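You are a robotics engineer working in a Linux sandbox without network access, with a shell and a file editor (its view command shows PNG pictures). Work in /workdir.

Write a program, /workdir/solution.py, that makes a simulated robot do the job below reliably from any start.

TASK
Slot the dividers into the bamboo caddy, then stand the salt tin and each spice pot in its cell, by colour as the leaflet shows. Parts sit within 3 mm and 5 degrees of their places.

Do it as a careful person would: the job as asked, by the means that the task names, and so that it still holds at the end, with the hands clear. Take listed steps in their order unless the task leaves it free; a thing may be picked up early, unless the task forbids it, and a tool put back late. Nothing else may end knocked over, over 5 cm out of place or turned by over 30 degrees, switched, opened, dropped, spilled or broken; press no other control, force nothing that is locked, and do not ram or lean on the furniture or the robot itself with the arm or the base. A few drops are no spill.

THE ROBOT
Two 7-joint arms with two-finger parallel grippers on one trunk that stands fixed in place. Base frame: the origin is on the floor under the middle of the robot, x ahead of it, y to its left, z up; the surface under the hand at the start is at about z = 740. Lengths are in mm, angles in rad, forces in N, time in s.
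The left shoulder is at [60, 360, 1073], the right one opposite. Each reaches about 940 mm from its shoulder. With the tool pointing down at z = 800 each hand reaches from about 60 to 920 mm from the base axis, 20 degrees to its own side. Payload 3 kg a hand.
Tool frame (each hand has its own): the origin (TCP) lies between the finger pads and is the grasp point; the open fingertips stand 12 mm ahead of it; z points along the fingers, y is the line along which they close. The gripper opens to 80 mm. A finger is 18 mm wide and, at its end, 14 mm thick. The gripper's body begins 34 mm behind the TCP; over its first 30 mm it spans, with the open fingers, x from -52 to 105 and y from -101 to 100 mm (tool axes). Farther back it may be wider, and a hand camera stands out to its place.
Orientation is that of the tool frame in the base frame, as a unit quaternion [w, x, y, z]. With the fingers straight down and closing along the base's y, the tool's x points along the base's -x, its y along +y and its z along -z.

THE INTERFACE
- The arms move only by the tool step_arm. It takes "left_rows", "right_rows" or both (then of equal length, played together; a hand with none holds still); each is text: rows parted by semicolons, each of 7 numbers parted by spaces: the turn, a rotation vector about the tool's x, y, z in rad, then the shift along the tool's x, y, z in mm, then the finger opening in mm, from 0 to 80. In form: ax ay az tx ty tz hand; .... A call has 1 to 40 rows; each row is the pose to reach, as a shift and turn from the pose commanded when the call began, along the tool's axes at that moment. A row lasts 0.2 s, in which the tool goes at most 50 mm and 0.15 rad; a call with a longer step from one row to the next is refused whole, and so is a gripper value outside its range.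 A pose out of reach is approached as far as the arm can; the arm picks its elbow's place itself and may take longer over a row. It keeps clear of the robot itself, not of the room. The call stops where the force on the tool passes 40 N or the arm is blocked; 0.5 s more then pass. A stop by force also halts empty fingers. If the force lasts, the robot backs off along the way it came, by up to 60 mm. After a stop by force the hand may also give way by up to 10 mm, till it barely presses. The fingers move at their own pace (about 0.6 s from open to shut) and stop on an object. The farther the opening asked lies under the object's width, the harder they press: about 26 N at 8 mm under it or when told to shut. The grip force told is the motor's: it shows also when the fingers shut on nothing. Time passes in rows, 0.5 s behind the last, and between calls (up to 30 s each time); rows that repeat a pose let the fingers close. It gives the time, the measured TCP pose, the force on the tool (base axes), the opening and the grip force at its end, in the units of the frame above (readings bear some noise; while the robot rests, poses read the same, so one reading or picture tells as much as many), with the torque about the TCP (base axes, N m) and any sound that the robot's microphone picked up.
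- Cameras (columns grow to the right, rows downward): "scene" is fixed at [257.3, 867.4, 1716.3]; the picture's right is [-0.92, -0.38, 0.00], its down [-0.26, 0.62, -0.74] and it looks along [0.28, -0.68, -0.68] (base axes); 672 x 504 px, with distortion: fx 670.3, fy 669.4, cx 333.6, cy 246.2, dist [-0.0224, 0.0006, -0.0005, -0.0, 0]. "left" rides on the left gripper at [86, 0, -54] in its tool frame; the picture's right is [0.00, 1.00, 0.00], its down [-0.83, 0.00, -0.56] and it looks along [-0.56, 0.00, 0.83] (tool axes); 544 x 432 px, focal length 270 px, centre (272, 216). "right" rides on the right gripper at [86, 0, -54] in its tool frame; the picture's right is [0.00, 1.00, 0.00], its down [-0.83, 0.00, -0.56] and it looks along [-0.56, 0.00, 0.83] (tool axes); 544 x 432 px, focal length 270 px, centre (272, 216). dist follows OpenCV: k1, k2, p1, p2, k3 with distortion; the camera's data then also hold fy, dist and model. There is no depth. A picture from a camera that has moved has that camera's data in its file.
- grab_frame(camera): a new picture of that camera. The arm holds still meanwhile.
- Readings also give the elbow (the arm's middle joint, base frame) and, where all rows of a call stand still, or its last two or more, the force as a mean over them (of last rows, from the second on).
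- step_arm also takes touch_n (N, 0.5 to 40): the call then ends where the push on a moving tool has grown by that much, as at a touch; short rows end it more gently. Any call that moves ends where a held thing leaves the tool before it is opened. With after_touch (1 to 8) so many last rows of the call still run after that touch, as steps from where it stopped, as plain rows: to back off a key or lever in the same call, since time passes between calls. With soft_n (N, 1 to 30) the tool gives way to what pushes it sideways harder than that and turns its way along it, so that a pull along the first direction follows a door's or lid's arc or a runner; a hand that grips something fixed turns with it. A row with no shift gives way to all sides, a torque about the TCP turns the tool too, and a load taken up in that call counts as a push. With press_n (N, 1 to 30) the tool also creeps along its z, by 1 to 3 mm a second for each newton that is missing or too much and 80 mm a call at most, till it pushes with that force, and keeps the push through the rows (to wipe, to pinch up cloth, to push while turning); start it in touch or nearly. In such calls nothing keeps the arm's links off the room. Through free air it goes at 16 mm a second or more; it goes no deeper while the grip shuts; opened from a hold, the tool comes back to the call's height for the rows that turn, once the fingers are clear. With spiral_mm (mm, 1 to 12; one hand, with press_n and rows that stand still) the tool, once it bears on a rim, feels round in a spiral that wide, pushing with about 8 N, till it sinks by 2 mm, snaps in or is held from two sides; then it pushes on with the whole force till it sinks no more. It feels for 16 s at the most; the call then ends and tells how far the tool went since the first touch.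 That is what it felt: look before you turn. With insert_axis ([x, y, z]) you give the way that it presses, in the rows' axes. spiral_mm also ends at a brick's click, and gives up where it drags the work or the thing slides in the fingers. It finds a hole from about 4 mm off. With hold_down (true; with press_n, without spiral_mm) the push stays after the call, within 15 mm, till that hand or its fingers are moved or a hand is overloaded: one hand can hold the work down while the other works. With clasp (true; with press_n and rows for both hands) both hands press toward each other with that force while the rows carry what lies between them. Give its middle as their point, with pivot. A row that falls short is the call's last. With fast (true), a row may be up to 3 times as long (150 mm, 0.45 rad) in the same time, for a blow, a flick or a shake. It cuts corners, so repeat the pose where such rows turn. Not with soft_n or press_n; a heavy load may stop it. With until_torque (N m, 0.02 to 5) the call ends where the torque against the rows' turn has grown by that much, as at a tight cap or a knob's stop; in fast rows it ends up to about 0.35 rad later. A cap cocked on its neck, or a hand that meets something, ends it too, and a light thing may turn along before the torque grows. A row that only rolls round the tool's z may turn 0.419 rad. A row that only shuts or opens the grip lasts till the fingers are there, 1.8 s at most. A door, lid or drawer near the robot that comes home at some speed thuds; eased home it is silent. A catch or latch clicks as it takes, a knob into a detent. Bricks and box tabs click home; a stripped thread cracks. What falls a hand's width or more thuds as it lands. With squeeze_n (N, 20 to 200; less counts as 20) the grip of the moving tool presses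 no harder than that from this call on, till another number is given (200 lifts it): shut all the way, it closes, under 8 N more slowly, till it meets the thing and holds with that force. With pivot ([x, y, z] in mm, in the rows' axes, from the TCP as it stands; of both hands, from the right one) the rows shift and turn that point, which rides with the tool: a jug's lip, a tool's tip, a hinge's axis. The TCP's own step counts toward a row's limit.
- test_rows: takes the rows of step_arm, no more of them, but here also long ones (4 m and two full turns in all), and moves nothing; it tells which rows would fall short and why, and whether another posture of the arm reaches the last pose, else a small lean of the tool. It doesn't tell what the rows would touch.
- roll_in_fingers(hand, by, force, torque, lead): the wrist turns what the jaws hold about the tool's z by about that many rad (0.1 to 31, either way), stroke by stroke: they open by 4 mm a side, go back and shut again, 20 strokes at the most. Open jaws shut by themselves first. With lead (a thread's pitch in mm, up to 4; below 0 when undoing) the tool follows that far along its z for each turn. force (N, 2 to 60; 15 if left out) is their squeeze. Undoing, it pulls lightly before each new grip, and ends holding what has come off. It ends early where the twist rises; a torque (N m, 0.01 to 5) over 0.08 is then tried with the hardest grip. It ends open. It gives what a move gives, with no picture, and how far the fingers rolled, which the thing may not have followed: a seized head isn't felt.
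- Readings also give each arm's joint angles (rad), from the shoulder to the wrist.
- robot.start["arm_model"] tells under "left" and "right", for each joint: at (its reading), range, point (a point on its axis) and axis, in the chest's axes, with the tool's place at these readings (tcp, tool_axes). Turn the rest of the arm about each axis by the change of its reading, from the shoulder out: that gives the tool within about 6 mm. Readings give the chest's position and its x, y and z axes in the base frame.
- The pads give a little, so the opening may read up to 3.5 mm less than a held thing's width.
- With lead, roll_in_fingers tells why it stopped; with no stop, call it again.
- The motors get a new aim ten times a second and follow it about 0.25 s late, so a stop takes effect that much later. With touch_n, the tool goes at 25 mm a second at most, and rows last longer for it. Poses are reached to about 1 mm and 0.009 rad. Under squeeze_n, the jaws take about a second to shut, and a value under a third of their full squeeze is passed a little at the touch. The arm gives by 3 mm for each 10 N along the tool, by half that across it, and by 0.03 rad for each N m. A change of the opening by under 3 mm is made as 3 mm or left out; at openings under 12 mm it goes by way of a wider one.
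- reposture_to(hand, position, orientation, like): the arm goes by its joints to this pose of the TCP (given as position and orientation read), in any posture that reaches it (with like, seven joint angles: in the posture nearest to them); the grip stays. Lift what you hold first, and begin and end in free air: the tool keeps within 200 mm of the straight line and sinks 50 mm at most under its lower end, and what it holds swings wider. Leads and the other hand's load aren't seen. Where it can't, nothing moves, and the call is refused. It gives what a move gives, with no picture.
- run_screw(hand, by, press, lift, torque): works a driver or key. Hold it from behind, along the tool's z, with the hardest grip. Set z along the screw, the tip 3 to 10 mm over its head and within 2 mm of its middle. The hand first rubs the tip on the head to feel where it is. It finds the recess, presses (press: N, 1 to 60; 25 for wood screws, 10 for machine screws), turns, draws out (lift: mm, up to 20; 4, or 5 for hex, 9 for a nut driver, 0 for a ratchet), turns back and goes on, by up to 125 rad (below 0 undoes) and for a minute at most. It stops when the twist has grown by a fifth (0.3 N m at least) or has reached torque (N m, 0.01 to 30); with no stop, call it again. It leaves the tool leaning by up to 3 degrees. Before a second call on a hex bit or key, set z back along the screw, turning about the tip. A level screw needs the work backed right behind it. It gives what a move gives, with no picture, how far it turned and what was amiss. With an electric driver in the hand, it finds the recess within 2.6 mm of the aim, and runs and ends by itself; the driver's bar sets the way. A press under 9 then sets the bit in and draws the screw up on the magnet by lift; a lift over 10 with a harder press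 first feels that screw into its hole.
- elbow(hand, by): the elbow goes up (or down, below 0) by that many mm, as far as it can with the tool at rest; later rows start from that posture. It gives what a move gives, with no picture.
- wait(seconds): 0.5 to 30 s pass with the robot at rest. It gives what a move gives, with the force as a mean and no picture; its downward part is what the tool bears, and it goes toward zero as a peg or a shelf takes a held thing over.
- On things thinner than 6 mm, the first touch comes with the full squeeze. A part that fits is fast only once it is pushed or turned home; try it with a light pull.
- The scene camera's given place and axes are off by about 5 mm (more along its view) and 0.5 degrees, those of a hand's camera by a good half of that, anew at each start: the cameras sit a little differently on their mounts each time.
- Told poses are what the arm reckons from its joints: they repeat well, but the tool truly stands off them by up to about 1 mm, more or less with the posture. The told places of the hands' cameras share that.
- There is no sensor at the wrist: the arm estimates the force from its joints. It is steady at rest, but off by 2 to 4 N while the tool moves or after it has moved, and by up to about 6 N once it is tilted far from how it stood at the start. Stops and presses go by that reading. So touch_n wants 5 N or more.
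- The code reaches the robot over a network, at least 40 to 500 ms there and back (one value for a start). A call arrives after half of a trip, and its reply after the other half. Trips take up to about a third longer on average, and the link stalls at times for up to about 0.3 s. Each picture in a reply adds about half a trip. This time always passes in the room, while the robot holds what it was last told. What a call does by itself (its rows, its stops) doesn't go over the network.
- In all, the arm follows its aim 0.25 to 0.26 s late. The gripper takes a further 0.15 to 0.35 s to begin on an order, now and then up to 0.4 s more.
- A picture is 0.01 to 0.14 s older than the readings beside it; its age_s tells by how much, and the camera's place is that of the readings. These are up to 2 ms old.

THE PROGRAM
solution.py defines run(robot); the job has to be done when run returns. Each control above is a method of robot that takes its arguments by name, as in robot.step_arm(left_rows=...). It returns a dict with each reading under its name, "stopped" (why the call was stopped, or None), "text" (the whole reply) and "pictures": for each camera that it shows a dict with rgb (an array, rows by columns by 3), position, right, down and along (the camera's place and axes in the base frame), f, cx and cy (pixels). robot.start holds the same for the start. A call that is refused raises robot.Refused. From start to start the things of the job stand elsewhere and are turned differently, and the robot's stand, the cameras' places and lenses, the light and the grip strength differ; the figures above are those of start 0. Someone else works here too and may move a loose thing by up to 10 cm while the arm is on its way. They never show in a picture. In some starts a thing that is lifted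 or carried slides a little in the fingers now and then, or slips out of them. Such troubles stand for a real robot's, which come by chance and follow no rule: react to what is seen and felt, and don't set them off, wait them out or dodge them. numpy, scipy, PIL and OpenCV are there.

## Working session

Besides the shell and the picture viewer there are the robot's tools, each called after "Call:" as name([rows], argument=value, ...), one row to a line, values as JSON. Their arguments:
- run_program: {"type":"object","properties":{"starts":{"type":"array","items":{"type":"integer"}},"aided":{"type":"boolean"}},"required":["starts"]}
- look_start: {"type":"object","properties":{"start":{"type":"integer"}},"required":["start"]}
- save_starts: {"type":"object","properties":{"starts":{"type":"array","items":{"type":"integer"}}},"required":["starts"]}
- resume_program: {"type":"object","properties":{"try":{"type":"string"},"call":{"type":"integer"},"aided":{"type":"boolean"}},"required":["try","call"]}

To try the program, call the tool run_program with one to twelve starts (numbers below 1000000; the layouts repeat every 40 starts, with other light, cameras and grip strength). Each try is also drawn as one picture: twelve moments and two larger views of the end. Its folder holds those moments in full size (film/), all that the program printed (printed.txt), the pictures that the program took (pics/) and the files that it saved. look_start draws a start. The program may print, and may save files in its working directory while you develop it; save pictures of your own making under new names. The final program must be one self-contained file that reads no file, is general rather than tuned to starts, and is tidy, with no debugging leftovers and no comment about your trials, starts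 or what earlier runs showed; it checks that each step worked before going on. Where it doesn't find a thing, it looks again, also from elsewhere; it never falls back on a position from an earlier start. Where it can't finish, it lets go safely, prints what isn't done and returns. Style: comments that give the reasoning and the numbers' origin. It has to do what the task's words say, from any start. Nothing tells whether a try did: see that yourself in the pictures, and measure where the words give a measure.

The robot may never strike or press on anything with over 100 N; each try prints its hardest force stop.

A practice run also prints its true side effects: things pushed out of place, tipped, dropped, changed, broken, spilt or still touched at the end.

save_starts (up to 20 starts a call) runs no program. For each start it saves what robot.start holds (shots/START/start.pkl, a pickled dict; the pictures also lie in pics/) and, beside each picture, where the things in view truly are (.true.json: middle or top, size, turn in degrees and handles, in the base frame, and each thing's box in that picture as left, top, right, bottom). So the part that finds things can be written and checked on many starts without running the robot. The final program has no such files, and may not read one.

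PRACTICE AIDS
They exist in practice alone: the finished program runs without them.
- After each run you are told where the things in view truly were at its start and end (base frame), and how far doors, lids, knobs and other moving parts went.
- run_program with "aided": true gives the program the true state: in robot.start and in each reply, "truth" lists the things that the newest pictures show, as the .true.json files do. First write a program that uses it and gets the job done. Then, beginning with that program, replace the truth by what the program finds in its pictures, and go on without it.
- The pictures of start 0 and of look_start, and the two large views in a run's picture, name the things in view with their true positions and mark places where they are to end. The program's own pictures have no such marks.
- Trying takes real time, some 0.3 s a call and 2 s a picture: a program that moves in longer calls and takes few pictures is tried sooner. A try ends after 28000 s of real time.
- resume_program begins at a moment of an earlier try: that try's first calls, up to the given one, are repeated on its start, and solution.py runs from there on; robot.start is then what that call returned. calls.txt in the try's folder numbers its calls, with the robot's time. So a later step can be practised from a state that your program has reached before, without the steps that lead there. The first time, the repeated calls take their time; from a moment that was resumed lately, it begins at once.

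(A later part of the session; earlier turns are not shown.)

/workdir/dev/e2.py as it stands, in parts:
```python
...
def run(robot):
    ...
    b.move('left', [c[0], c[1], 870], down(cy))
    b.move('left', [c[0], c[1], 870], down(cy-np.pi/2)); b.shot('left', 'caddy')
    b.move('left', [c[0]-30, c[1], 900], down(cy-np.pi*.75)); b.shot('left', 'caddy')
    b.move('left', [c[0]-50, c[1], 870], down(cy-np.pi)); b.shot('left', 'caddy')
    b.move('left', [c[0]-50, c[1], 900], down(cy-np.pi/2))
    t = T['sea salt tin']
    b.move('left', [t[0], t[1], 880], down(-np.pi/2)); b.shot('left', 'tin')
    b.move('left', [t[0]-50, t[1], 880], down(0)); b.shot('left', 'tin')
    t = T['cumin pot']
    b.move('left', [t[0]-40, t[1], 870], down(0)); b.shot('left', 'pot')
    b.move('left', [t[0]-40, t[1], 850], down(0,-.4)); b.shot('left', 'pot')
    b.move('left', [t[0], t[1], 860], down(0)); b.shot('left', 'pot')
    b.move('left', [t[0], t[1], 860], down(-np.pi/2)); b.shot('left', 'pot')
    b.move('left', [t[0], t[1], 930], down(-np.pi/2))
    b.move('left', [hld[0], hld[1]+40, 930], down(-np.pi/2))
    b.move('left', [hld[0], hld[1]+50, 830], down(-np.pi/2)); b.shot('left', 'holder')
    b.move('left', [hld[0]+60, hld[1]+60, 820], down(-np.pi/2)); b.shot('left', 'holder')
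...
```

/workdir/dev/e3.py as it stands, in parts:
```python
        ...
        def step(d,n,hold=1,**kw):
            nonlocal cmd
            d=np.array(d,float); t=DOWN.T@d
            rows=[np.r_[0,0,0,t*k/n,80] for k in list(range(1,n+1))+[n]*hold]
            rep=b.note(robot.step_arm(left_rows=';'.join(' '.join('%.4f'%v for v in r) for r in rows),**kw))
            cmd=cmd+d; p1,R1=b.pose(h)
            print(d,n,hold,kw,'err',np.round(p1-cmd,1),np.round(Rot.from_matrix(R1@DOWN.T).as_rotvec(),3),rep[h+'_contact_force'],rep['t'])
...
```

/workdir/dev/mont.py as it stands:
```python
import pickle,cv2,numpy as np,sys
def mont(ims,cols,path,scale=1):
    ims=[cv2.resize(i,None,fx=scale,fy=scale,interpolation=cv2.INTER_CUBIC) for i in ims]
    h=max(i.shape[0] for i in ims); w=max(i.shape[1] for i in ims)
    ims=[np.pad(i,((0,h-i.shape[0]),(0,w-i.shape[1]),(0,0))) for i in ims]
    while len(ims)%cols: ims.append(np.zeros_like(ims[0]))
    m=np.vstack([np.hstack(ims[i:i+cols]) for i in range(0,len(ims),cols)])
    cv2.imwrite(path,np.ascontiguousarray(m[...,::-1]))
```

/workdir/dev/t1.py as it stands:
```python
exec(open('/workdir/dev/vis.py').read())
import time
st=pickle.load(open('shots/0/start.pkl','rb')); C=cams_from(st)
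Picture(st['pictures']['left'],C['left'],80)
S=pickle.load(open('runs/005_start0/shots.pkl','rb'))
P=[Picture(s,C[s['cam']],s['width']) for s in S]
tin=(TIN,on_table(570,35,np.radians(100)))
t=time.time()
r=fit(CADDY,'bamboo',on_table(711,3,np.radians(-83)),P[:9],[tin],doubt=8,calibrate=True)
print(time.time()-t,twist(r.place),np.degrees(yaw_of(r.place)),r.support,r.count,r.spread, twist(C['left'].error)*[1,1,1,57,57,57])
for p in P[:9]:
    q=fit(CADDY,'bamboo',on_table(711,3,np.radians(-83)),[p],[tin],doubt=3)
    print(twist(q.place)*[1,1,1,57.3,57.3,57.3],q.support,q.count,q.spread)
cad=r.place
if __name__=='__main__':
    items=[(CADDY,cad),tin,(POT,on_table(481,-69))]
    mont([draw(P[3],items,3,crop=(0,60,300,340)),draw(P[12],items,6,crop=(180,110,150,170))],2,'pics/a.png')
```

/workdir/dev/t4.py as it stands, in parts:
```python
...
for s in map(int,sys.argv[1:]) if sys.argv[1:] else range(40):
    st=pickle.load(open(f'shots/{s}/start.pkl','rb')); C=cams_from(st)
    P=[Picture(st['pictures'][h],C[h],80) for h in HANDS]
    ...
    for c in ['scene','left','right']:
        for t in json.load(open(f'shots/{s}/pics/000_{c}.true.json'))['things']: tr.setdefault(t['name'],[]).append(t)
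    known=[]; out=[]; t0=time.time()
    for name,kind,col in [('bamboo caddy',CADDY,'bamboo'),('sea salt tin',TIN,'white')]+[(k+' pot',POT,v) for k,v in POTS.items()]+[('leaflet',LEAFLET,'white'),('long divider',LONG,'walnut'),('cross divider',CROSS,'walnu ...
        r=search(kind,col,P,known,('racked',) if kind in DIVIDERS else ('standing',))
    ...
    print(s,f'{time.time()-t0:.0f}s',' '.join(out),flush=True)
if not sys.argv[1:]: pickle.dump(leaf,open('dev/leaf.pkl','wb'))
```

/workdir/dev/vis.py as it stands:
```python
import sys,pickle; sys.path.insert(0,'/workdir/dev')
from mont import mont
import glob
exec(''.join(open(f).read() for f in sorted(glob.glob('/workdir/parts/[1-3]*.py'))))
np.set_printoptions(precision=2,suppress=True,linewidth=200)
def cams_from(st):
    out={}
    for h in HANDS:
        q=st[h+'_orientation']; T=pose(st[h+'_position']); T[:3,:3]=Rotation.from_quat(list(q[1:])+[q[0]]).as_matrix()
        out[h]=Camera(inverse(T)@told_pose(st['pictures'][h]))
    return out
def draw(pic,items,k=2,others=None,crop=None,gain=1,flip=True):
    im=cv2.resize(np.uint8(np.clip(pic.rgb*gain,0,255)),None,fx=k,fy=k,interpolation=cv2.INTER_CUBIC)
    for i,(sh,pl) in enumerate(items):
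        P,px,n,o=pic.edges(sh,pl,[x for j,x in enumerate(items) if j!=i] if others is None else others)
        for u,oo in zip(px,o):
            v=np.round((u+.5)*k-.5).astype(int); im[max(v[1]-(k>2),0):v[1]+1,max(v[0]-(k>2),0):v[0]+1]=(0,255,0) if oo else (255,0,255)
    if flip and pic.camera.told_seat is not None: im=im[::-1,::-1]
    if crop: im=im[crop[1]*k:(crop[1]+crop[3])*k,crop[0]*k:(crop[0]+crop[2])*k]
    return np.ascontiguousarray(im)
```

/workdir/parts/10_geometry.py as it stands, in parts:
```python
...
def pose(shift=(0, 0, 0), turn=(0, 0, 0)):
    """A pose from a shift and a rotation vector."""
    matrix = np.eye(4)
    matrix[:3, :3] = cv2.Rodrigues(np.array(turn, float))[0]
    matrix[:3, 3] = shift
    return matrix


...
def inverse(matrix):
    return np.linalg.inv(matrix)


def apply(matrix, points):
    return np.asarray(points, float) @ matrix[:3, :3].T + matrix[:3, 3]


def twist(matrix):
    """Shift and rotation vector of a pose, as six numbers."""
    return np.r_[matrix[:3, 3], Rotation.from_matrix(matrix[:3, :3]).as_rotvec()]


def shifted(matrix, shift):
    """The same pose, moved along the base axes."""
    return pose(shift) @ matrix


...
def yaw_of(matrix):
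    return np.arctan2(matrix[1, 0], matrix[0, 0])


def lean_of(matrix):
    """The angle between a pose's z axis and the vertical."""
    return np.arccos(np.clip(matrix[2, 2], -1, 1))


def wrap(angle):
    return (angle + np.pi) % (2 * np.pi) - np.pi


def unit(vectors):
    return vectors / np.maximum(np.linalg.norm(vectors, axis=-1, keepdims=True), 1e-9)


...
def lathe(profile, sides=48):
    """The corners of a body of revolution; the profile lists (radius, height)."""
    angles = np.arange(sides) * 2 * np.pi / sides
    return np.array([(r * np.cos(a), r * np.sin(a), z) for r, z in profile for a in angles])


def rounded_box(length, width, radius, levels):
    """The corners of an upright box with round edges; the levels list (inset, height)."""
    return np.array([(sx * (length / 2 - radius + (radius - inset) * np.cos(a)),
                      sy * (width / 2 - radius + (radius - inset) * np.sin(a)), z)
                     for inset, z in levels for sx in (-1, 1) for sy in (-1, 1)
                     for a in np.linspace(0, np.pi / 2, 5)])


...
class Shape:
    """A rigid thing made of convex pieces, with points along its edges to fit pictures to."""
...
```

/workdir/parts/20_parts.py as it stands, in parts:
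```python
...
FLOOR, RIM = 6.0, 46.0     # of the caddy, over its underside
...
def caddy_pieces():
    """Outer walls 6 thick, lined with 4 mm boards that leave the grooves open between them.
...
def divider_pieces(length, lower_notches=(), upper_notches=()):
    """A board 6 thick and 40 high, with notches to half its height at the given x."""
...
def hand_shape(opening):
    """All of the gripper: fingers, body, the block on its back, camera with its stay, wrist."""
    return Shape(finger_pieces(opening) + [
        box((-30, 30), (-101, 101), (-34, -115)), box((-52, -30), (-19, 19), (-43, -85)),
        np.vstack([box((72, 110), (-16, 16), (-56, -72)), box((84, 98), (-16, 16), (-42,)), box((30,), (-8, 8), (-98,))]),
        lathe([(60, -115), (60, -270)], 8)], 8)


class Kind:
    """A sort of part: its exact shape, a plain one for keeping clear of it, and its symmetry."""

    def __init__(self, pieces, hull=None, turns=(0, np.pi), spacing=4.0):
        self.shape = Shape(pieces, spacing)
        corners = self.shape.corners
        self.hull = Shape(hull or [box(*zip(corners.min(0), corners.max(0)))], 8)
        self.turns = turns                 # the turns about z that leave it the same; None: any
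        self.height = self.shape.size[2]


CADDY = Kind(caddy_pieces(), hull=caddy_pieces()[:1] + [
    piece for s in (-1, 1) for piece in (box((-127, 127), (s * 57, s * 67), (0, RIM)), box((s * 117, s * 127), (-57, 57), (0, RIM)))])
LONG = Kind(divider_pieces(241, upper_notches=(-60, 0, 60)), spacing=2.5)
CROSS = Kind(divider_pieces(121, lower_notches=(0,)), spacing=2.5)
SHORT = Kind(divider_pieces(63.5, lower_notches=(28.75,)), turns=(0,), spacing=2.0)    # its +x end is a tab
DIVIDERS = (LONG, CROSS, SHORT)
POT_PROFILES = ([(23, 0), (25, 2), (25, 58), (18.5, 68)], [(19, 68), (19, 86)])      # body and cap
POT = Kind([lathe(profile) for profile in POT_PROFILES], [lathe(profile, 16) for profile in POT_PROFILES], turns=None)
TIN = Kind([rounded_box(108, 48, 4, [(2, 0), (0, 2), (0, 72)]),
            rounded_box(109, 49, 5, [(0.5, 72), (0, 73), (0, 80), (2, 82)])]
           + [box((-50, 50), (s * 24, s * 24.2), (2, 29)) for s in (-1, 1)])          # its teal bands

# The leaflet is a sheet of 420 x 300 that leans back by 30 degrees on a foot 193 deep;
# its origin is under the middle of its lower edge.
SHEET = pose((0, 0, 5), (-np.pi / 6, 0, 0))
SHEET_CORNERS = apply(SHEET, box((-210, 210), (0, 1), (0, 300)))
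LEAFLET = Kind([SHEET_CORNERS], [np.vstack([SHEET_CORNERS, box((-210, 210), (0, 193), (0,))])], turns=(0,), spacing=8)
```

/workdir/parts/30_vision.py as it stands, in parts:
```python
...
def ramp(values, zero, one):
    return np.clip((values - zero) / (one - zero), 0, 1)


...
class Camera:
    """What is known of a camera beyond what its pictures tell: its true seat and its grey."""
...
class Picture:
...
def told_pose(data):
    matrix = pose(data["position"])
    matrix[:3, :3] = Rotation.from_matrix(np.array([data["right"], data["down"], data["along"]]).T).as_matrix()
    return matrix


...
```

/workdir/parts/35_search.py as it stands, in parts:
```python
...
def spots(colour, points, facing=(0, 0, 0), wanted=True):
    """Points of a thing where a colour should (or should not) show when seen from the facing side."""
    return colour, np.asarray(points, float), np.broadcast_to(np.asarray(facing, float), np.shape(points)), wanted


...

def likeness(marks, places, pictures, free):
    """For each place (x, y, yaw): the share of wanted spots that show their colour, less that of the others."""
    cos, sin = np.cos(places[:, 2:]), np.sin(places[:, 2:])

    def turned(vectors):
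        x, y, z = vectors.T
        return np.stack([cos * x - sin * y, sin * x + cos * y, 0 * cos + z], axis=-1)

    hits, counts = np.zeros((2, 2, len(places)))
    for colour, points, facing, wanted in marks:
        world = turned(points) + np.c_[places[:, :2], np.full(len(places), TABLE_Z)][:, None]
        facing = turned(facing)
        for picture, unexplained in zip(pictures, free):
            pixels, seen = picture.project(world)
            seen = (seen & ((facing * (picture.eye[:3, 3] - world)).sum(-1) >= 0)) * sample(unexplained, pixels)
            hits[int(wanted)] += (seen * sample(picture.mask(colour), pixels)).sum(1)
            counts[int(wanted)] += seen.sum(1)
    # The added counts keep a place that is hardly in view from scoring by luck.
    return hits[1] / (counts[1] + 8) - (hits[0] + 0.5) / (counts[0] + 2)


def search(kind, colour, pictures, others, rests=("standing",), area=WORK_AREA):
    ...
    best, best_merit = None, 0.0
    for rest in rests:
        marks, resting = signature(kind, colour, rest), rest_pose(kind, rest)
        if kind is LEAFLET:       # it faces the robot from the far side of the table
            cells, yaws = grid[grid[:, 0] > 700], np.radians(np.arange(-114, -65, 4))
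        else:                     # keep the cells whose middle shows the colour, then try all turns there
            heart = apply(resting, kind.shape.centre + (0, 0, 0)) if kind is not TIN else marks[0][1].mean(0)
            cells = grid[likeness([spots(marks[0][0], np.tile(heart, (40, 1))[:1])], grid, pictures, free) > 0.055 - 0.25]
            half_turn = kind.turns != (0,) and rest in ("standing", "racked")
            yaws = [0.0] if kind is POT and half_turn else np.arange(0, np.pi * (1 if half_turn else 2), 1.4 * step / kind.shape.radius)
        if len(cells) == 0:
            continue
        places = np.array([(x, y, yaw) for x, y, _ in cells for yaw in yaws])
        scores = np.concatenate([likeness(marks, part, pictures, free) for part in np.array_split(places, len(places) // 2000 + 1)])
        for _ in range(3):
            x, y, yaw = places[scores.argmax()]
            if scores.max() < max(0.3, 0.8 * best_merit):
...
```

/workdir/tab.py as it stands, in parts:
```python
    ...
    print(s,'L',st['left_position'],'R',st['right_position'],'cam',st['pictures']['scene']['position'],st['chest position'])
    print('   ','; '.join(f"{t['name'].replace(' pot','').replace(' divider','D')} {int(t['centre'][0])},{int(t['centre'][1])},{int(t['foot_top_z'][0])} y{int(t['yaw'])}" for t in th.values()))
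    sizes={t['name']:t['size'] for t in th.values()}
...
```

```bash
cd /workdir && cat > parts/40_arm.py <<'EOF'
# ----------------------------------------------------------------------------
# The arms
# ----------------------------------------------------------------------------

FINGERS_DOWN = pose(turn=(0, np.pi, 0))      # with the camera toward the robot
# From the arm's model: upper arm and forearm span 719 mm when straight, the wrist lies 207 mm
# behind the TCP and 88 mm to its side, and the last joint turns 164 degrees either way.
FULL_STRETCH, WRIST_BACK, WRIST_ASIDE, ROLL_RANGE = 719.0, 207.0, 88.0, np.radians(164)
ROW_SHIFT, ROW_TURN = 40.0, 0.13             # a little under what a row may ask


class Trouble(Exception):
    """A step did not go as planned, so the table has to be looked at again."""


def hand_pose(position, yaw=0.0, pitch=0.0, spin=0.0):
    """Fingers down, pitched about the line along which they close, then spun about themselves."""
    return pose(position, (0, 0, yaw)) @ pose(turn=(0, pitch, 0)) @ pose(turn=(0, 0, spin)) @ FINGERS_DOWN


class Arm:
    def __init__(self, robot, hand):
        self.robot, self.hand = robot, hand
        self.side = 1 if hand == "left" else -1
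        self.shoulder = np.array(robot.start["chest position"]) + (60, 360 * self.side, 0)
        self.opening = 80.0
        self.load, self.held = None, None      # the thing in the fingers, and its pose in the tool's frame
        self._read(robot.start)
        self.camera = Camera(inverse(self.tool) @ told_pose(robot.start["pictures"][hand]))

    def _read(self, reply):
        w, x, y, z = reply[self.hand + "_orientation"]
        self.tool = pose(reply[self.hand + "_position"], Rotation.from_quat((x, y, z, w)).as_rotvec())
        self.width = reply[self.hand + "_grip_width"]

    def bearing(self, point):
        return np.arctan2(point[1] - self.shoulder[1], point[0] - self.shoulder[0])

    def roll(self, tool):
        """How far the last joint stands from the middle of its range, which lies 45 degrees inward."""
        yaw = np.arctan2(-tool[0, 1], tool[1, 1])
        return wrap(yaw - self.bearing(tool[:3, 3]) + self.side * np.pi / 4)

    def stretch(self, tool):
        """The distance from shoulder to wrist."""
        axis, flange = tool[:3, 2], tool[:3, 3] - WRIST_BACK * tool[:3, 2] - self.shoulder
        return np.linalg.norm(flange - WRIST_ASIDE * unit(flange - (flange @ axis) * axis))

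    def reaches(self, tool):
        return 240 < self.stretch(tool) < FULL_STRETCH - 8 and abs(self.roll(tool)) < ROLL_RANGE - 0.2

    def line(self, start, end, step=ROW_SHIFT):
        """Poses on the straight way to the end, turning the way round that the last joint allows."""
        yaw = self.roll(end) - self.roll(start) + wrap(self.bearing(end[:3, 3]) - self.bearing(start[:3, 3]))
        rest = twist(inverse(pose(turn=(0, 0, yaw)) @ start) @ end)[3:]
        shift = end[:3, 3] - start[:3, 3]
        count = int(max(np.linalg.norm(shift) / step, (abs(yaw) + np.linalg.norm(rest)) / ROW_TURN)) + 1
        facing = shifted(start, -start[:3, 3])
        return [pose(start[:3, 3] + part * shift, (0, 0, part * yaw)) @ facing @ pose(turn=part * rest)
                for part in np.arange(1, count + 1) / count]

    def follow(self, poses, **options):
        """Play poses as rows. Gives the reason if the motion was stopped, else None."""
        start = self.tool
        while poses:
            # A call takes 40 rows, and a rotation vector wraps at half a turn.
            steps = [twist(inverse(start) @ place) for place in poses[:40]]
            steps = list(itertools.takewhile(lambda step: np.linalg.norm(step[3:]) < 2.8, steps))
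            rows = "; ".join(" ".join(f"{value:.4f}" for value in (*step[3:], *step[:3], self.opening)) for step in steps)
            reply = self.robot.step_arm(**{self.hand + "_rows": rows}, **options)
            self._read(reply)
            if reply["stopped"]:
                return reply["stopped"]
            start, poses = poses[len(steps) - 1], poses[len(steps):]
        return None

    def move(self, *waypoints):
        """Go through free air. The arm lags a row and a bit behind, so it rests at each corner."""
        poses, start = [], self.tool
        for end in waypoints:
            poses += self.line(start, end) + [end]
            start = end
        stopped = self.follow(poses)
        miss = twist(inverse(start) @ self.tool)
        if stopped or np.linalg.norm(miss[:3]) > 6 or np.linalg.norm(miss[3:]) > 0.06:
            raise Trouble(f"the {self.hand} arm did not arrive: {stopped or 'it fell short'}")

    def feel_down(self, depth, force, step=5.0):
        """Sink by depth, or until the push has grown by force. Gives how much of the way is left."""
        end = shifted(self.tool, (0, 0, -depth))
        self.follow(self.line(self.tool, end, step), touch_n=force)
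        return self.tool[2, 3] - end[2, 3]

    def set_grip(self, opening):
        self.opening = float(opening)
        self.follow([self.tool] * 2)

    def look(self):
        picture = Picture(self.robot.grab_frame(camera=self.hand)["pictures"][self.hand], self.camera, self.width)
        self.tool = picture.tool       # the same pose as the readings, but told with more digits
        if self.load:
            picture.carried = [(self.load.kind.shape, self.tool @ self.held)]
        return picture
EOF
python - <<'EOF'
exec(open('/workdir/dev/vis.py').read())
S=pickle.load(open('/workdir/runs/005_start0/shots.pkl','rb'))
for i,s in enumerate(S): print(i,s['tag'],s['cam'],s.get('tcp'),s.get('width'))
S=pickle.load(open('/workdir/runs/004_start0/shots.pkl','rb'))
for i,s in enumerate(S): print(i,s['tag'],s['cam'],s.get('tcp'),s.get('width'))
EOF
cat dev/t3.py
```

```text
0 caddy left [711.1   2.9 899.8] 80.0
1 caddy left [731.    3.  850.6] 80.0
2 caddy left [760.8  63.4 811.4] 80.0
3 caddy left [720.7  62.4 812.5] 80.0
4 caddy left [711.7  23.4 859.7] 80.0
5 caddy left [695.7 142.8 814.9] 80.0
6 caddy left [710.7   3.4 869.7] 80.0
7 caddy left [681.5   3.  900.1] 80.0
8 caddy left [661.3   2.4 869.9] 80.0
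9 tin left [570.2  34.8 880.4] 80.0
10 tin left [519.9  34.6 879.5] 80.0
11 pot left [441.  -69.6 870.4] 80.0
12 pot left [440.7 -68.7 850.4] 80.0
13 pot left [481.2 -68.6 860.1] 80.0
14 pot left [481.2 -68.9 859.8] 80.0
15 holder left [703.7 305.  830.7] 80.0
16 holder left [763.1 314.9 819.7] 80.0
17 holder left [702.9 255.3 899.6] 80.0
18 holder left [661.7 205.  830.2] 80.0
19 holder left [773.3 225.9 819.9] 80.0
20 pre short left [785.8 229.2 820.1] 29.6
21 open short left [784.8 228.9 778.4] 29.6
22 grip short left [784.9 228.9 778.3] 6.1
23 lift short left [784.7 229.1 899.3] 6.1
24 air short left [ 499.2   60.7 1000.3] 6.1
25 side short right [ 500.2 -129.9 1000. ] 80.0
26 back short left [785.1 229.1 809.9] 6.1
27 pre cross left [653.3 257.1 819.3] 29.9
28 open cross left [652.7 257.3 778.7] 29.9
29 grip cross left [653.2 256.3 778. ] 5.8
30 lift cross left [653.2 257.7 900. ] 6.1
31 air cross left [499.5  59.2 999.3] 6.1
32 side cross right [ 500.2 -130.1 1000. ] 80.0
33 back cross left [652.4 257.  809.3] 6.1
34 pre long left [684.4 300.3 819.6] 29.9
35 open long left [685.3 300.2 777.7] 29.9
36 grip long left [685.3 300.2 777.8] 6.1
37 lift long left [684.5 301.7 900.5] 6.1
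38 air long left [ 498.8   61.4 1000.8] 6.1
39 side long right [ 499.8 -130.2 1000. ] 80.0
40 hand right [ 499.9 -199.8 1079.8] 80.0
41 hand right [ 499.9 -199.7 1079.8] 80.0
42 back long left [685.1 300.3 809.8] 6.1
0 over caddy left [710.5   3.  999.8] 80.0
1 caddy low left [682.3   2.7 900.7] 80.0
2 caddy top left [731.8   3.4 928.5] 80.0
3 leaflet left [750.5   2.5 979.9] 80.0
4 leaflet left [771.  -87.1 930.2] 80.0
5 leaflet left [771.8  93.7 929.9] 80.0
6 leaflet left [ 801.    92.3 1020.3] 80.0
7 leaflet left [ 800.6  -87.1 1020. ] 80.0
8 holder left [702.8 255.3 948.7] 80.0
9 holder left [702.7 254.9 870.6] 80.0
10 holder side left [703.6 254.6 869.8] 80.0
11 holder side left [703.  295.4 870.1] 80.0
12 shut left [703.2 294.9 950.2] 0.0
exec(open('/workdir/dev/t1.py').read().replace("__name__=='__main__'","0").replace('print(','(')) 
S4=pickle.load(open('runs/004_start0/shots.pkl','rb')); P4=[Picture(s,C[s['cam']],s['width']) for s in S4]
sheet=Shape([box((-210,210),(0,1),(0,297))],6)
g=on_table(830,-61.5,np.radians(-89))@pose(turn=(-np.radians(27),0,0))
r=fit(sheet,None,g,P4[3:8],[(CADDY,cad),(POT,on_table(761,-189))],spread=(10,10,10,.1,.002,.03),doubt=10)
print(r.place,r.support,np.degrees(lean_of(r.place)),np.degrees(yaw_of(r.place)))
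def ortho(p,T,xs,zs,k=2):
    X,Z=np.meshgrid(np.arange(*xs,1/k),np.arange(zs[1],zs[0],-1/k)); px,ok=p.project(apply(T,np.stack([X,0*X,Z],-1)))
    im=np.uint8(sample(p.rgb,px))*ok[...,None].astype(np.uint8)
    for x in range(int(np.ceil(xs[0]/20)*20),xs[1],20): cv2.line(im,(int((x-xs[0])*k),0),(int((x-xs[0])*k),9999),(0,255,255) if x else (255,0,0),1); cv2.putText(im,str(x),(int((x-xs[0])*k),12),0,.35,(255,0,0),1)
    for z in range(int(np.ceil(zs[0]/20)*20),zs[1],20): cv2.line(im,(0,int((zs[1]-z)*k)),(9999,int((zs[1]-z)*k)),(0,255,255) if z else (255,0,0),1); cv2.putText(im,str(z),(0,int((zs[1]-z)*k)),0,.35,(255,0,0),1)
    return im
a=ortho(P4[7],r.place,(-220,220),(-10,310))
T=pose(S[40]['tcp'])*1; T=np.eye(4); T[:3,:3]=np.diag([-1,1,-1.]); T[:3,3]=[500,60,1000]
b=ortho(P[40],T@pose(turn=(np.pi,0,0)),(-130,130),(-60,260))
T2=pose((500,100,1000),(0,0,0))
c=ortho(P[41],T2,(-130,130),(-60,260))
d=draw(P[9],[(fingers_shape(80),P[9].tool)],1,others=[]); P[9].blockers=[]; P[29].blockers=[]
def fing(p,w):
    im=np.uint8(p.rgb).copy()
    for pc in fingers_shape(w).pieces: cv2.polylines(im,[cv2.convexHull(np.int32(p.project(apply(p.tool,pc))[0]))],True,(0,255,0))
    return im[::-1,::-1][:160]
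top=np.hstack([a,b,c]); bot=np.hstack([fing(P[9],80),fing(P[29],6)]); bot=cv2.resize(bot,(top.shape[1],int(160*top.shape[1]/bot.shape[1])))
cv2.imwrite('pics/a.png',np.vstack([top,bot])[...,::-1])
```

```bash
cd /workdir && python - <<'EOF'
import re
p='parts/40_arm.py'; s=open(p).read()
s=s.replace('''        if self.load:
            picture.carried = [(self.load.kind.shape, self.tool @ self.held)]
''','')
open(p,'w').write(s)
p='parts/20_parts.py'; s=open(p).read()
a=s.index('class Kind:'); b=s.index('# The leaflet is a sheet')
s=s[:a]+'''class Kind:
    """A sort of part: its exact shape, a plain one for keeping clear of it, and how to hold it."""

    def __init__(self, pieces, hull=None, turns=(0, np.pi), spacing=4.0, width=6.0, tip_depth=22.0, grip_spots=(0,)):
        self.shape = Shape(pieces, spacing)
        corners = self.shape.corners
        self.hull = Shape(hull or [box(*zip(corners.min(0), corners.max(0)))], 8)
        self.height = self.shape.size[2]
        self.turns = turns                 # the turns about z that leave it the same
        self.width = width                 # between the fingers
        self.tip_depth = tip_depth         # how far the fingertips reach down from its top
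        self.grip_spots = grip_spots       # where along x the fingers may take it


CADDY = Kind(caddy_pieces(), hull=caddy_pieces()[:1] + [
    piece for s in (-1, 1) for piece in (box((-127, 127), (s * 57, s * 67), (0, RIM)), box((s * 117, s * 127), (-57, 57), (0, RIM)))])
# The grip spots keep the fingers off the upper notches, and inside the cells once the divider is home.
LONG = Kind(divider_pieces(241, upper_notches=(-60, 0, 60)), spacing=2.5, grip_spots=(-15, 15, -30, 30, -45, 45, -76, 76))
CROSS = Kind(divider_pieces(121, lower_notches=(0,)), spacing=2.5, grip_spots=(-22, 22, -32, 32))
SHORT = Kind(divider_pieces(63.5, lower_notches=(28.75,)), turns=(0,), spacing=2.0, grip_spots=(-1, -7, 5))   # +x end: a tab
DIVIDERS = (LONG, CROSS, SHORT)
# A pot is held by its cap, 18 high: between the bodies of pots in their cells no finger fits.
POT_PROFILES = ([(23, 0), (25, 2), (25, 58), (18.5, 68)], [(19, 68), (19, 86)])
POT = Kind([lathe(profile) for profile in POT_PROFILES], [lathe(profile, 16) for profile in POT_PROFILES],
           turns=tuple(np.radians(range(0, 360, 15))), width=38, tip_depth=17)
TIN = Kind([rounded_box(108, 48, 4, [(2, 0), (0, 2), (0, 72)]),
            rounded_box(109, 49, 5, [(0.5, 72), (0, 73), (0, 80), (2, 82)])]
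           + [box((-50, 50), (s * 24, s * 24.2), (2, 29)) for s in (-1, 1)],         # its teal bands
           width=49, tip_depth=26, grip_spots=(0, -15, 15))

'''+s[b:]
open(p,'w').write(s)
p='parts/35_search.py'; s=open(p).read()
old=s[s.index("            heart = "):s.index("            half_turn")]
s=s.replace(old,'''            heart = marks[0][1].mean(0) if kind is TIN else apply(resting, kind.shape.centre)
            cells = grid[shares([spots(marks[0][0], [heart])], grid, pictures, free)[0][1] > 0.5]
''')
s=s.replace('''def likeness(marks, places, pictures, free):
    """For each place (x, y, yaw): the share of wanted spots that show their colour, less that of the others."""
''','''def shares(marks, places, pictures, free):
    """For each place (x, y, yaw): how many spots show their colour and how many are in view,
    first of the unwanted spots, then of the wanted ones."""
''')
s=s.replace('''    # The added counts keep''','''    return hits, counts


def likeness(marks, places, pictures, free):
    """The share of wanted spots that show their colour, less that of the unwanted ones."""
    hits, counts = shares(marks, places, pictures, free)
    # The added counts keep''')
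open(p,'w').write(s)
EOF
cat > parts/50_plan.py <<'EOF'
# ----------------------------------------------------------------------------
# Planning: which hand takes a thing how, and by which way it gets there
# ----------------------------------------------------------------------------

# Hands and loads travel 30 mm over the tallest thing of the job, a pot in its cell, wherever
# the things were last seen: someone may have moved one into the way.
SAFE_Z = TABLE_Z + FLOOR + POT.height + 30
ROOM = 16.0          # more clearance than this is not worth any effort


def clearance(body, obstacles):
    """The least gap between two lists of (shape, pose), up to ROOM."""
    least = ROOM
    for (shape, place), (other, where) in itertools.product(body, obstacles):
        into = inverse(where) @ place
        for solid, points in ((other, apply(into, shape.points)), (shape, apply(inverse(into), other.points))):
            near = points[(np.abs(points - solid.centre) < solid.size / 2 + least).all(1)]
            if len(near):
                least = min(least, solid.gap(near).min())
    return least


def body_of(arm, tool):
    """The hand at this pose, with what it holds."""
    hand = [(hand_shape(round(arm.opening if arm.load is None else arm.load.kind.width)), tool)]
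    return hand + ([(arm.load.kind.hull, tool @ arm.held)] if arm.load else [])


def lifted(arm, tool):
    """The pose straight above, if need be, at which hand and load are over SAFE_Z."""
    lowest = min(apply(place, shape.corners)[:, 2].min() for shape, place in body_of(arm, tool))
    return shifted(tool, (0, 0, max(0.0, SAFE_Z - lowest)))


def route(arm, goal, tall):
    """Waypoints up, across and down to the goal. To pass the tall obstacles, the hand draws back or rises."""
    ends = [lifted(arm, arm.tool), lifted(arm, goal)]
    needed = min(clearance(body_of(arm, end), tall) for end in ends) - 2
    for back, rise in ((0, 0), (60, 0), (0, 60), (130, 0), (60, 120), (200, 60), (130, 190)):
        detour = [shifted(end, (-back, 0, rise)) for end in ends] if back or rise else []
        points = [arm.tool, ends[0], *detour, ends[1], goal]
        path = [tool for start, end in itertools.pairwise(points[1:-1]) for tool in arm.line(start, end)]
        if all(arm.stretch(tool) < FULL_STRETCH and clearance(body_of(arm, tool), tall) > needed for tool in path):
            return [end for start, end in itertools.pairwise(points) if not np.allclose(start, end)]
    raise Trouble(f"the {arm.hand} arm has no free way")


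def strain(arm, tool):
    """A cost for working near the limits of an arm; a pitch of 10 degrees costs 1."""
    if not (arm.reaches(tool) and arm.reaches(shifted(tool, (0, 0, 120)))):
        return np.inf
    return 3 * ramp(arm.stretch(tool), FULL_STRETCH - 45, FULL_STRETCH - 8) ** 2 + (arm.roll(tool) / 2.2) ** 4


def best_tool(arm, kind, place, grip, opening, obstacles):
    """Of the tool poses that have a part at this place in this grip, the best, and its cost."""
    tools = [place @ pose(turn=(0, 0, turn)) @ grip for turn in kind.turns]
    best, least = None, np.inf
    for cost, tool in sorted(((strain(arm, tool), tool) for tool in tools), key=lambda pair: pair[0]):
        if cost >= least:
            break
        hand = [(hand_shape(round(opening)), tool)]
        gap = clearance(hand, obstacles)
        cost += 5 * (1 - gap / ROOM) ** 2
        if cost < least and gap > 1.5 and clearance(hand, [(kind.hull, place)]) > 2:
            best, least = tool, cost
    return best, least


def grips(kind):
    """The ways to hold an upright part, as (cost, tool pose in the part's frame), cheapest first.

    Pitching the hand about the line along which it closes keeps the pads flat on the part
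    and adds up to 120 mm of reach.
    """
    found = []
    for degrees, along in itertools.product(range(-40, 41, 10), kind.grip_spots):
        pitch = np.radians(degrees)
        tip = 12 * np.cos(pitch) + 9 * abs(np.sin(pitch))        # the finger's lowest corner, under the TCP
        for flip in (0, np.pi) if kind is SHORT else (0,):
            found.append((abs(degrees / 10) ** 1.4 + abs(along) / 12,
                          hand_pose((along, 0, kind.height - kind.tip_depth + tip), flip, pitch)))
    return sorted(found, key=lambda pair: pair[0])


def plan_carry(arms, kind, start, goal, opening, obstacles):
    """The best (cost, arm, tool pose at the start) for taking a part from start to goal."""
    best = (np.inf, None, None)
    for (cost, grip), arm in itertools.product(grips(kind), arms):
        if cost >= best[0]:
            break
        tool, to_pick = best_tool(arm, kind, start, grip, opening, obstacles)
        if cost + to_pick < best[0]:
            total = cost + to_pick + best_tool(arm, kind, goal, grip, kind.width + RELEASE, obstacles)[1]
            if total < best[0]:
                best = (total, arm, tool)
    return best


def viewpoint(arm, point, spin, distance, tall):
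    """A tool pose from which the camera sees the point clear of the fingers, or None.

    The free part of the picture lies about 24 degrees off the tool's z. The hand leans
    outward only as far as the reach demands.
    """
    seen_at = arm.camera.told_seat[:3, 3] + distance * np.array([-np.sin(0.42), 0, np.cos(0.42)])
    for lean in np.radians((0, 10, 20, 30, 40)):
        tool = lifted(arm, hand_pose(point, arm.bearing(point), -lean, spin) @ pose(-seen_at))
        if arm.reaches(tool) and arm.stretch(tool) < FULL_STRETCH - 20 and clearance(body_of(arm, tool), tall) >= ROOM:
            return tool
    return None
EOF
sed -i 's/^ROOM = 16.0 .*/&\nRELEASE = 9.0        # the fingers open by this much to let go; the next cap is 22 mm away, a finger 14 thick/' parts/50_plan.py
cat > dev/t5.py <<'EOF'
exec(open('/workdir/dev/vis.py').read().replace('[1-3]*','[1-5]*'))
import json,time
leaf=pickle.load(open('dev/leaf.pkl','rb'))
class R: pass
SE={'long divider':(LONG,(0,0,0)),'cross divider':(CROSS,(-60,0,90)),'cross divider2':(CROSS,(60,0,90)),'short divider':(SHORT,(0,-28.75,90)),'sea salt tin':(TIN,(0,30,0)),'pepper pot':(POT,(-90,30,0)),'juniper pot':(POT,(90,30,0)),'paprika pot':(POT,(-90,-30,0)),'turmeric pot':(POT,(-30,-30,0)),'oregano pot':(POT,(30,-30,0)),'cumin pot':(POT,(90,-30,0))}
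def truth(s):
    tr={}
    for c in ['scene','left','right']:
        for t in json.load(open(f'shots/{s}/pics/000_{c}.true.json'))['things']:
            P=pose((*t['centre'][:2],t['foot_top_z'][0]),(0,0,np.radians(t['yaw']))); n=t['name']
            if n=='cross divider' and n in tr and np.abs(tr[n]-P).max()>1: n+='2'
            tr[n]=P
    return tr
if __name__=='__main__':
  for s in map(int,sys.argv[1:]) if sys.argv[1:] else range(40):
    r=R(); r.start=pickle.load(open(f'shots/{s}/start.pkl','rb')); arms=[Arm(r,h) for h in HANDS]; tr=truth(s); out=[]; t0=time.time()
    cad=tr['bamboo caddy']
    for n,(k,(x,y,a)) in SE.items():
        if n not in tr: out.append(n[:4]+' ?'); continue
        obs=[(CADDY.hull,cad),(LEAFLET.hull,leaf[s])]+[(SE[m][0].hull,tr[m]) for m in SE if m!=n and m in tr]
        goal=cad@pose((x,y,6),(0,0,np.radians(a)))
        c,arm,tool=plan_carry(arms,k,tr[n],goal,k.width+24,obs)
        if arm is None: out.append(n[:4]+' XXXX')
        else:
            g=inverse(tr[n])@tool; put,_=best_tool(arm,k,goal,g,k.width+RELEASE,obs)
            out.append(f"{n[:4]} {arm.hand[0]}{180-np.degrees(lean_of(tool)):.0f}/{c:.0f}")
        tr[n]=goal
    print(s,f'{time.time()-t0:.1f}s',' '.join(out),flush=True)
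EOF
python dev/t5.py
```

```text
0 0.8s long l0/5 cros l0/5 cros l0/3 shor l0/1 sea  l0/0 pepp l0/1 juni r0/0 papr r0/0 turm r0/2 oreg r0/2 cumi r0/0
1 0.6s long l0/3 cros l0/5 cros l0/3 shor l0/1 sea  r0/0 pepp l0/0 juni l0/0 papr l0/0 turm r10/4 oreg r10/6 cumi l0/0
2 0.8s long l0/4 cros l0/5 cros l0/3 shor l10/2 sea  l0/2 pepp l0/1 juni l0/0 papr l0/0 turm r0/2 oreg r0/2 cumi r0/0
3 0.8s long l0/3 cros l0/5 cros l20/11 shor l10/2 sea  l0/1 pepp l0/0 juni l0/0 papr l0/0 turm r0/2 oreg r0/2 cumi r0/0
4 0.8s long l0/3 cros l0/4 cros r10/8 shor l0/0 sea  r0/0 pepp r10/1 juni r0/0 papr r0/0 turm r0/2 oreg r0/2 cumi r0/0
5 0.9s long l10/5 cros l0/5 cros l10/6 shor l0/1 sea  l30/7 pepp l20/3 juni r10/2 papr r20/3 turm r10/4 oreg r0/2 cumi r0/0
6 0.8s long l0/3 cros l0/5 cros l0/3 shor l0/1 sea  r0/0 pepp r10/1 juni r0/0 papr r0/0 turm r10/5 oreg r0/2 cumi r0/0
7 0.7s long l0/3 cros l0/5 cros r0/3 shor l0/0 sea  l0/0 pepp l0/0 juni r0/0 papr r0/0 turm r0/2 oreg r0/2 cumi r0/0
8 0.8s long l0/4 cros l0/5 cros l0/3 shor l10/2 sea  l0/0 pepp l0/0 juni l10/1 papr l20/3 turm l30/9 oreg r20/6 cumi l0/0
9 0.7s long l0/3 cros l0/5 cros l0/3 shor l0/0 sea  r0/0 pepp l0/0 juni l0/0 papr r0/0 turm r0/2 oreg r0/2 cumi r0/0
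10 0.8s long l0/3 cros l0/5 cros l0/3 shor l0/0 sea  l0/1 pepp l0/0 juni l0/0 papr l0/0 turm r10/4 oreg r0/2 cumi r0/0
11 1.1s long l10/5 cros l0/5 cros r10/6 shor l10/2 sea  r10/2 pepp r20/5 juni r0/0 papr r10/1 turm r10/5 oreg r10/5 cumi r0/0
12 0.8s long l0/3 cros l0/5 cros l0/4 shor l0/0 sea  l10/2 pepp l20/3 juni r0/1 papr l10/1 turm r0/2 oreg r10/5 cumi r0/0
13 1.0s long l10/5 cros l0/5 cros r0/5 shor l0/3 sea  l20/6 pepp l20/4 juni r10/2 papr r10/2 turm r0/3 oreg r0/2 cumi r0/0
14 0.6s long l0/3 cros l0/5 cros l0/3 shor l0/0 sea  l0/0 pepp l10/1 juni l0/0 papr l0/0 turm r20/6 oreg r10/4 cumi l0/0
15 0.9s long l10/8 cros l0/5 cros l10/5 shor l10/3 sea  XXXX pepp l20/5 juni r20/4 papr l20/3 turm r20/6 oreg r10/4 cumi r0/1
16 0.7s long l0/3 cros l0/5 cros l0/3 shor l0/0 sea  l0/0 pepp l0/0 juni r0/0 papr l20/3 turm r10/6 oreg r0/2 cumi l0/0
17 0.8s long l0/3 cros l0/5 cros l0/3 shor l0/3 sea  l0/0 pepp l20/3 juni l10/1 papr l30/5 turm l30/10 oreg r20/6 cumi l0/0
18 0.8s long l0/3 cros l0/5 cros l0/5 shor l10/1 sea  l0/0 pepp l10/1 juni r0/0 papr r0/0 turm r0/2 oreg r0/2 cumi r0/0
19 0.8s long l0/3 cros l0/5 cros l0/3 shor l10/2 sea  l0/0 pepp l0/0 juni r0/0 papr r10/1 turm r0/2 oreg r0/3 cumi r0/0
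20 0.8s long l10/5 cros l0/5 cros l10/5 shor l0/0 sea  l20/5 pepp l20/3 juni r20/5 papr r20/5 turm r20/6 oreg r10/4 cumi r0/1
21 0.9s long l10/5 cros l0/5 cros l20/8 shor l10/2 sea  l20/6 pepp l20/4 juni l40/11 papr r30/5 turm r20/6 oreg r10/5 cumi r10/2
22 0.7s long l0/3 cros l0/5 cros l0/3 shor l0/0 sea  l0/0 pepp l10/1 juni r0/0 papr r20/4 turm r0/4 oreg r0/2 cumi l0/0
23 0.9s long l0/3 cros l0/5 cros l0/3 shor l10/2 sea  l0/0 pepp l0/0 juni r0/0 papr r20/4 turm r10/4 oreg r0/2 cumi l0/0
24 0.7s long l0/3 cros l0/5 cros r0/3 shor l0/1 sea  r0/0 pepp r0/0 juni r0/0 papr r0/0 turm r0/2 oreg r0/2 cumi r0/0
25 0.7s long l0/3 cros l0/5 cros l0/3 shor l0/0 sea  r0/1 pepp l10/1 juni r0/0 papr r0/1 turm r10/4 oreg r0/2 cumi r0/0
26 0.8s long l0/3 cros l0/5 cros l0/5 shor l10/2 sea  l10/4 pepp l20/3 juni r20/5 papr l0/1 turm r30/9 oreg r10/5 cumi l0/1
27 0.6s long l0/3 cros l0/4 cros l0/3 shor l0/1 sea  r0/0 pepp r0/0 juni l0/0 papr r0/0 turm r0/2 oreg r10/4 cumi l0/0
28 0.7s long l0/3 cros l0/5 cros l0/3 shor l0/0 sea  r0/0 pepp l0/1 juni l0/0 papr r0/0 turm r0/2 oreg r0/2 cumi r0/0
29 0.8s long l0/8 cros l0/5 cros l0/4 shor l10/3 sea  l10/5 pepp l20/4 juni l20/6 papr l30/7 turm r30/9 oreg r20/6 cumi l0/1
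30 0.5s long l0/4 cros l0/4 cros l0/3 shor l0/0 sea  XXXX pepp l20/6 juni r10/2 papr l10/1 turm r40/12 oreg r20/6 cumi l0/0
31 0.5s long l0/3 cros l0/5 cros l0/3 shor l0/0 sea  l0/0 pepp l0/0 juni l0/0 papr l0/0 turm r10/4 oreg r30/8 cumi r0/0
32 0.6s long l10/9 cros l0/5 cros l20/9 shor l10/2 sea  XXXX pepp l30/7 juni r20/7 papr r30/6 turm r20/6 oreg r10/4 cumi r0/1
33 0.5s long l0/3 cros l0/5 cros l10/7 shor l10/1 sea  l0/0 pepp l10/1 juni r10/1 papr l20/4 turm r10/4 oreg r0/2 cumi l0/0
34 0.6s long l0/3 cros r0/5 cros r0/6 shor l0/0 sea  r0/1 pepp l20/3 juni r0/0 papr r0/0 turm r0/2 oreg r0/3 cumi r0/0
35 0.5s long l0/3 cros l0/5 cros l0/3 shor l0/0 sea  l10/4 pepp l0/1 juni r10/3 papr r30/7 turm r20/6 oreg r20/7 cumi r0/0
36 0.4s long l0/3 cros l0/5 cros l0/3 shor l0/0 sea  r0/0 pepp r0/0 juni r0/0 papr r0/0 turm r0/2 oreg r0/2 cumi r0/0
37 0.4s long l0/3 cros l0/5 cros l0/3 shor l0/1 sea  l0/0 pepp l10/2 juni r0/0 papr r0/0 turm r0/2 oreg r0/2 cumi r0/0
38 0.3s long l0/4 cros l0/5 cros l0/3 shor l10/2 sea  l0/1 pepp l10/1 juni l10/3 papr XXXX turm r30/13 oreg XXXX cumi l0/0
39 0.9s long l0/4 cros l0/4 cros l20/10 shor l0/2 sea  l0/1 pepp l0/0 juni l10/2 papr l20/3 turm l20/8 oreg r20/7 cumi l0/0
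```

```bash
cd /workdir && cat > dev/t6.py <<'EOF'
exec(open('/workdir/dev/t5.py').read().replace("__name__=='__main__'","0"))
for s in (15,30,32,5,21):
    r=R(); r.start=pickle.load(open(f'shots/{s}/start.pkl','rb')); arms=[Arm(r,h) for h in HANDS]; tr=truth(s); cad=tr['bamboo caddy']
    goal=cad@pose((0,30,6)); print(s,'goal',goal[:3,3],np.degrees(yaw_of(goal)),'tin',tr['sea salt tin'][:3,3],np.degrees(yaw_of(tr['sea salt tin'])),'leaf',leaf[s][:3,3],np.degrees(yaw_of(leaf[s])))
    for arm in arms[:1]:
      for pitch in (0,20,30,40):
        for along in (0,30):
          for sg in (1,-1):
            g=hand_pose((sg*along,0,68),0,sg*np.radians(pitch))
            row=[]
            for P in (tr['sea salt tin'],goal):
              for t in (0,np.pi):
                T=P@pose(turn=(0,0,t))@g
                row.append(f'{arm.stretch(T):.0f}/{np.degrees(arm.roll(T)):.0f}/L{clearance([(hand_shape(58),T)],[(LEAFLET.hull,leaf[s])]):.0f}/S{clearance([(hand_shape(58),T)],[(TIN.hull,P)]):.0f}')
            if s in (15,32): print('  ',arm.hand,sg*pitch,sg*along,row)
EOF
python dev/t6.py
```

```text
15 goal [823.96  44.43 746.  ] -93.0 tin [650.  96. 740.] 103.0 leaf [920.18  55.22 740.25] -89.15624868553606
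   left 0 0 ['561/172/L16/S4', '561/-8/L16/S4', '740/-26/L16/S4', '740/154/L16/S4']
   left 0 0 ['561/172/L16/S4', '561/-8/L16/S4', '740/-26/L16/S4', '740/154/L16/S4']
   left 0 30 ['544/170/L16/S4', '580/-6/L16/S4', '751/-24/L16/S4', '731/152/L16/S4']
   left 0 -30 ['580/174/L16/S4', '544/-10/L16/S4', '731/-28/L16/S4', '751/156/L16/S4']
   left 20 0 ['527/172/L16/S4', '608/-8/L16/S4', '767/-26/L16/S4', '721/154/L16/S4']
   left -20 0 ['608/172/L16/S4', '527/-8/L16/S4', '721/-26/L16/S4', '767/154/L16/S4']
   left 20 30 ['511/170/L16/S4', '628/-6/L16/S4', '780/-24/L16/S4', '714/152/L16/S4']
   left -20 -30 ['628/174/L16/S4', '511/-10/L16/S4', '714/-28/L16/S4', '780/156/L16/S4']
   left 30 0 ['515/172/L16/S0', '633/-8/L16/S0', '783/-26/L16/S0', '716/154/L16/S0']
   left -30 0 ['633/172/L16/S0', '515/-8/L16/S0', '716/-26/L16/S0', '783/154/L16/S0']
   left 30 30 ['500/170/L16/S4', '655/-6/L16/S4', '797/-24/L16/S4', '710/152/L16/S4']
   left -30 -30 ['655/174/L16/S4', '500/-10/L16/S4', '710/-28/L16/S4', '797/156/L16/S4']
   left 40 0 ['507/172/L16/S-7', '660/-8/L16/S-7', '800/-26/L16/S-7', '713/154/L16/S-7']
   left -40 0 ['660/172/L16/S-7', '507/-8/L16/S-7', '713/-26/L16/S-7', '800/154/L16/S-7']
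   left 40 30 ['493/170/L16/S4', '682/-6/L16/S4', '814/-24/L16/S4', '707/152/L16/S4']
   left -40 -30 ['682/174/L16/S4', '493/-10/L16/S4', '707/-28/L16/S4', '814/156/L16/S4']
30 goal [821.62  95.28 746.  ] -113.0 tin [583.  51. 740.] 38.0 leaf [917.41 111.49 740.07] -90.8605005490678
32 goal [840.93  21.09 746.  ] -86.0 tin [606. 113. 740.] -165.0 leaf [931.36  39.6  740.  ] -89.04828160409721
   left 0 0 ['515/-96/L16/S4', '515/84/L16/S4', '765/-18/L16/S4', '765/162/L16/S4']
   left 0 0 ['515/-96/L16/S4', '515/84/L16/S4', '765/-18/L16/S4', '765/162/L16/S4']
   left 0 30 ['492/-94/L16/S4', '538/83/L16/S4', '779/-16/L16/S4', '752/161/L16/S4']
   left 0 -30 ['538/-97/L16/S4', '492/86/L16/S4', '752/-19/L16/S4', '779/164/L16/S4']
   left 20 0 ['470/-96/L16/S4', '573/84/L16/S4', '801/-18/L16/S4', '738/162/L16/S4']
   left -20 0 ['573/-96/L16/S4', '470/84/L16/S4', '738/-18/L16/S4', '801/162/L16/S4']
   left 20 30 ['449/-94/L16/S4', '598/83/L16/S4', '817/-16/L16/S4', '726/161/L16/S4']
   left -20 -30 ['598/-97/L16/S4', '449/86/L16/S4', '726/-19/L16/S4', '817/164/L16/S4']
   left 30 0 ['455/-96/L16/S0', '605/84/L16/S0', '821/-18/L16/S0', '728/162/L16/S0']
   left -30 0 ['605/-96/L16/S0', '455/84/L16/S0', '728/-18/L16/S0', '821/162/L16/S0']
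   left 30 30 ['435/-94/L16/S4', '630/83/L16/S4', '838/-16/L16/S4', '718/161/L16/S4']
   left -30 -30 ['630/-97/L16/S4', '435/86/L16/S4', '718/-19/L16/S4', '838/164/L16/S4']
   left 40 0 ['445/-96/L16/S-7', '637/84/L16/S-7', '842/-18/L16/S-7', '722/162/L16/S-7']
   left -40 0 ['637/-96/L16/S-7', '445/84/L16/S-7', '722/-18/L16/S-7', '842/162/L16/S-7']
   left 40 30 ['425/-94/L16/S4', '662/83/L16/S4', '859/-16/L16/S4', '712/161/L16/S4']
   left -40 -30 ['662/-97/L16/S4', '425/86/L16/S4', '712/-19/L16/S4', '859/164/L16/S4']
5 goal [811.     8.52 746.  ] -89.0 tin [475.  49. 740.] 22.0 leaf [893.61 -67.96 740.15] -89.48957512506935
21 goal [834.98  63.76 746.  ] -75.0 tin [595. 163. 740.] 9.0 leaf [927.55  63.18 740.02] -89.98176286032039
```

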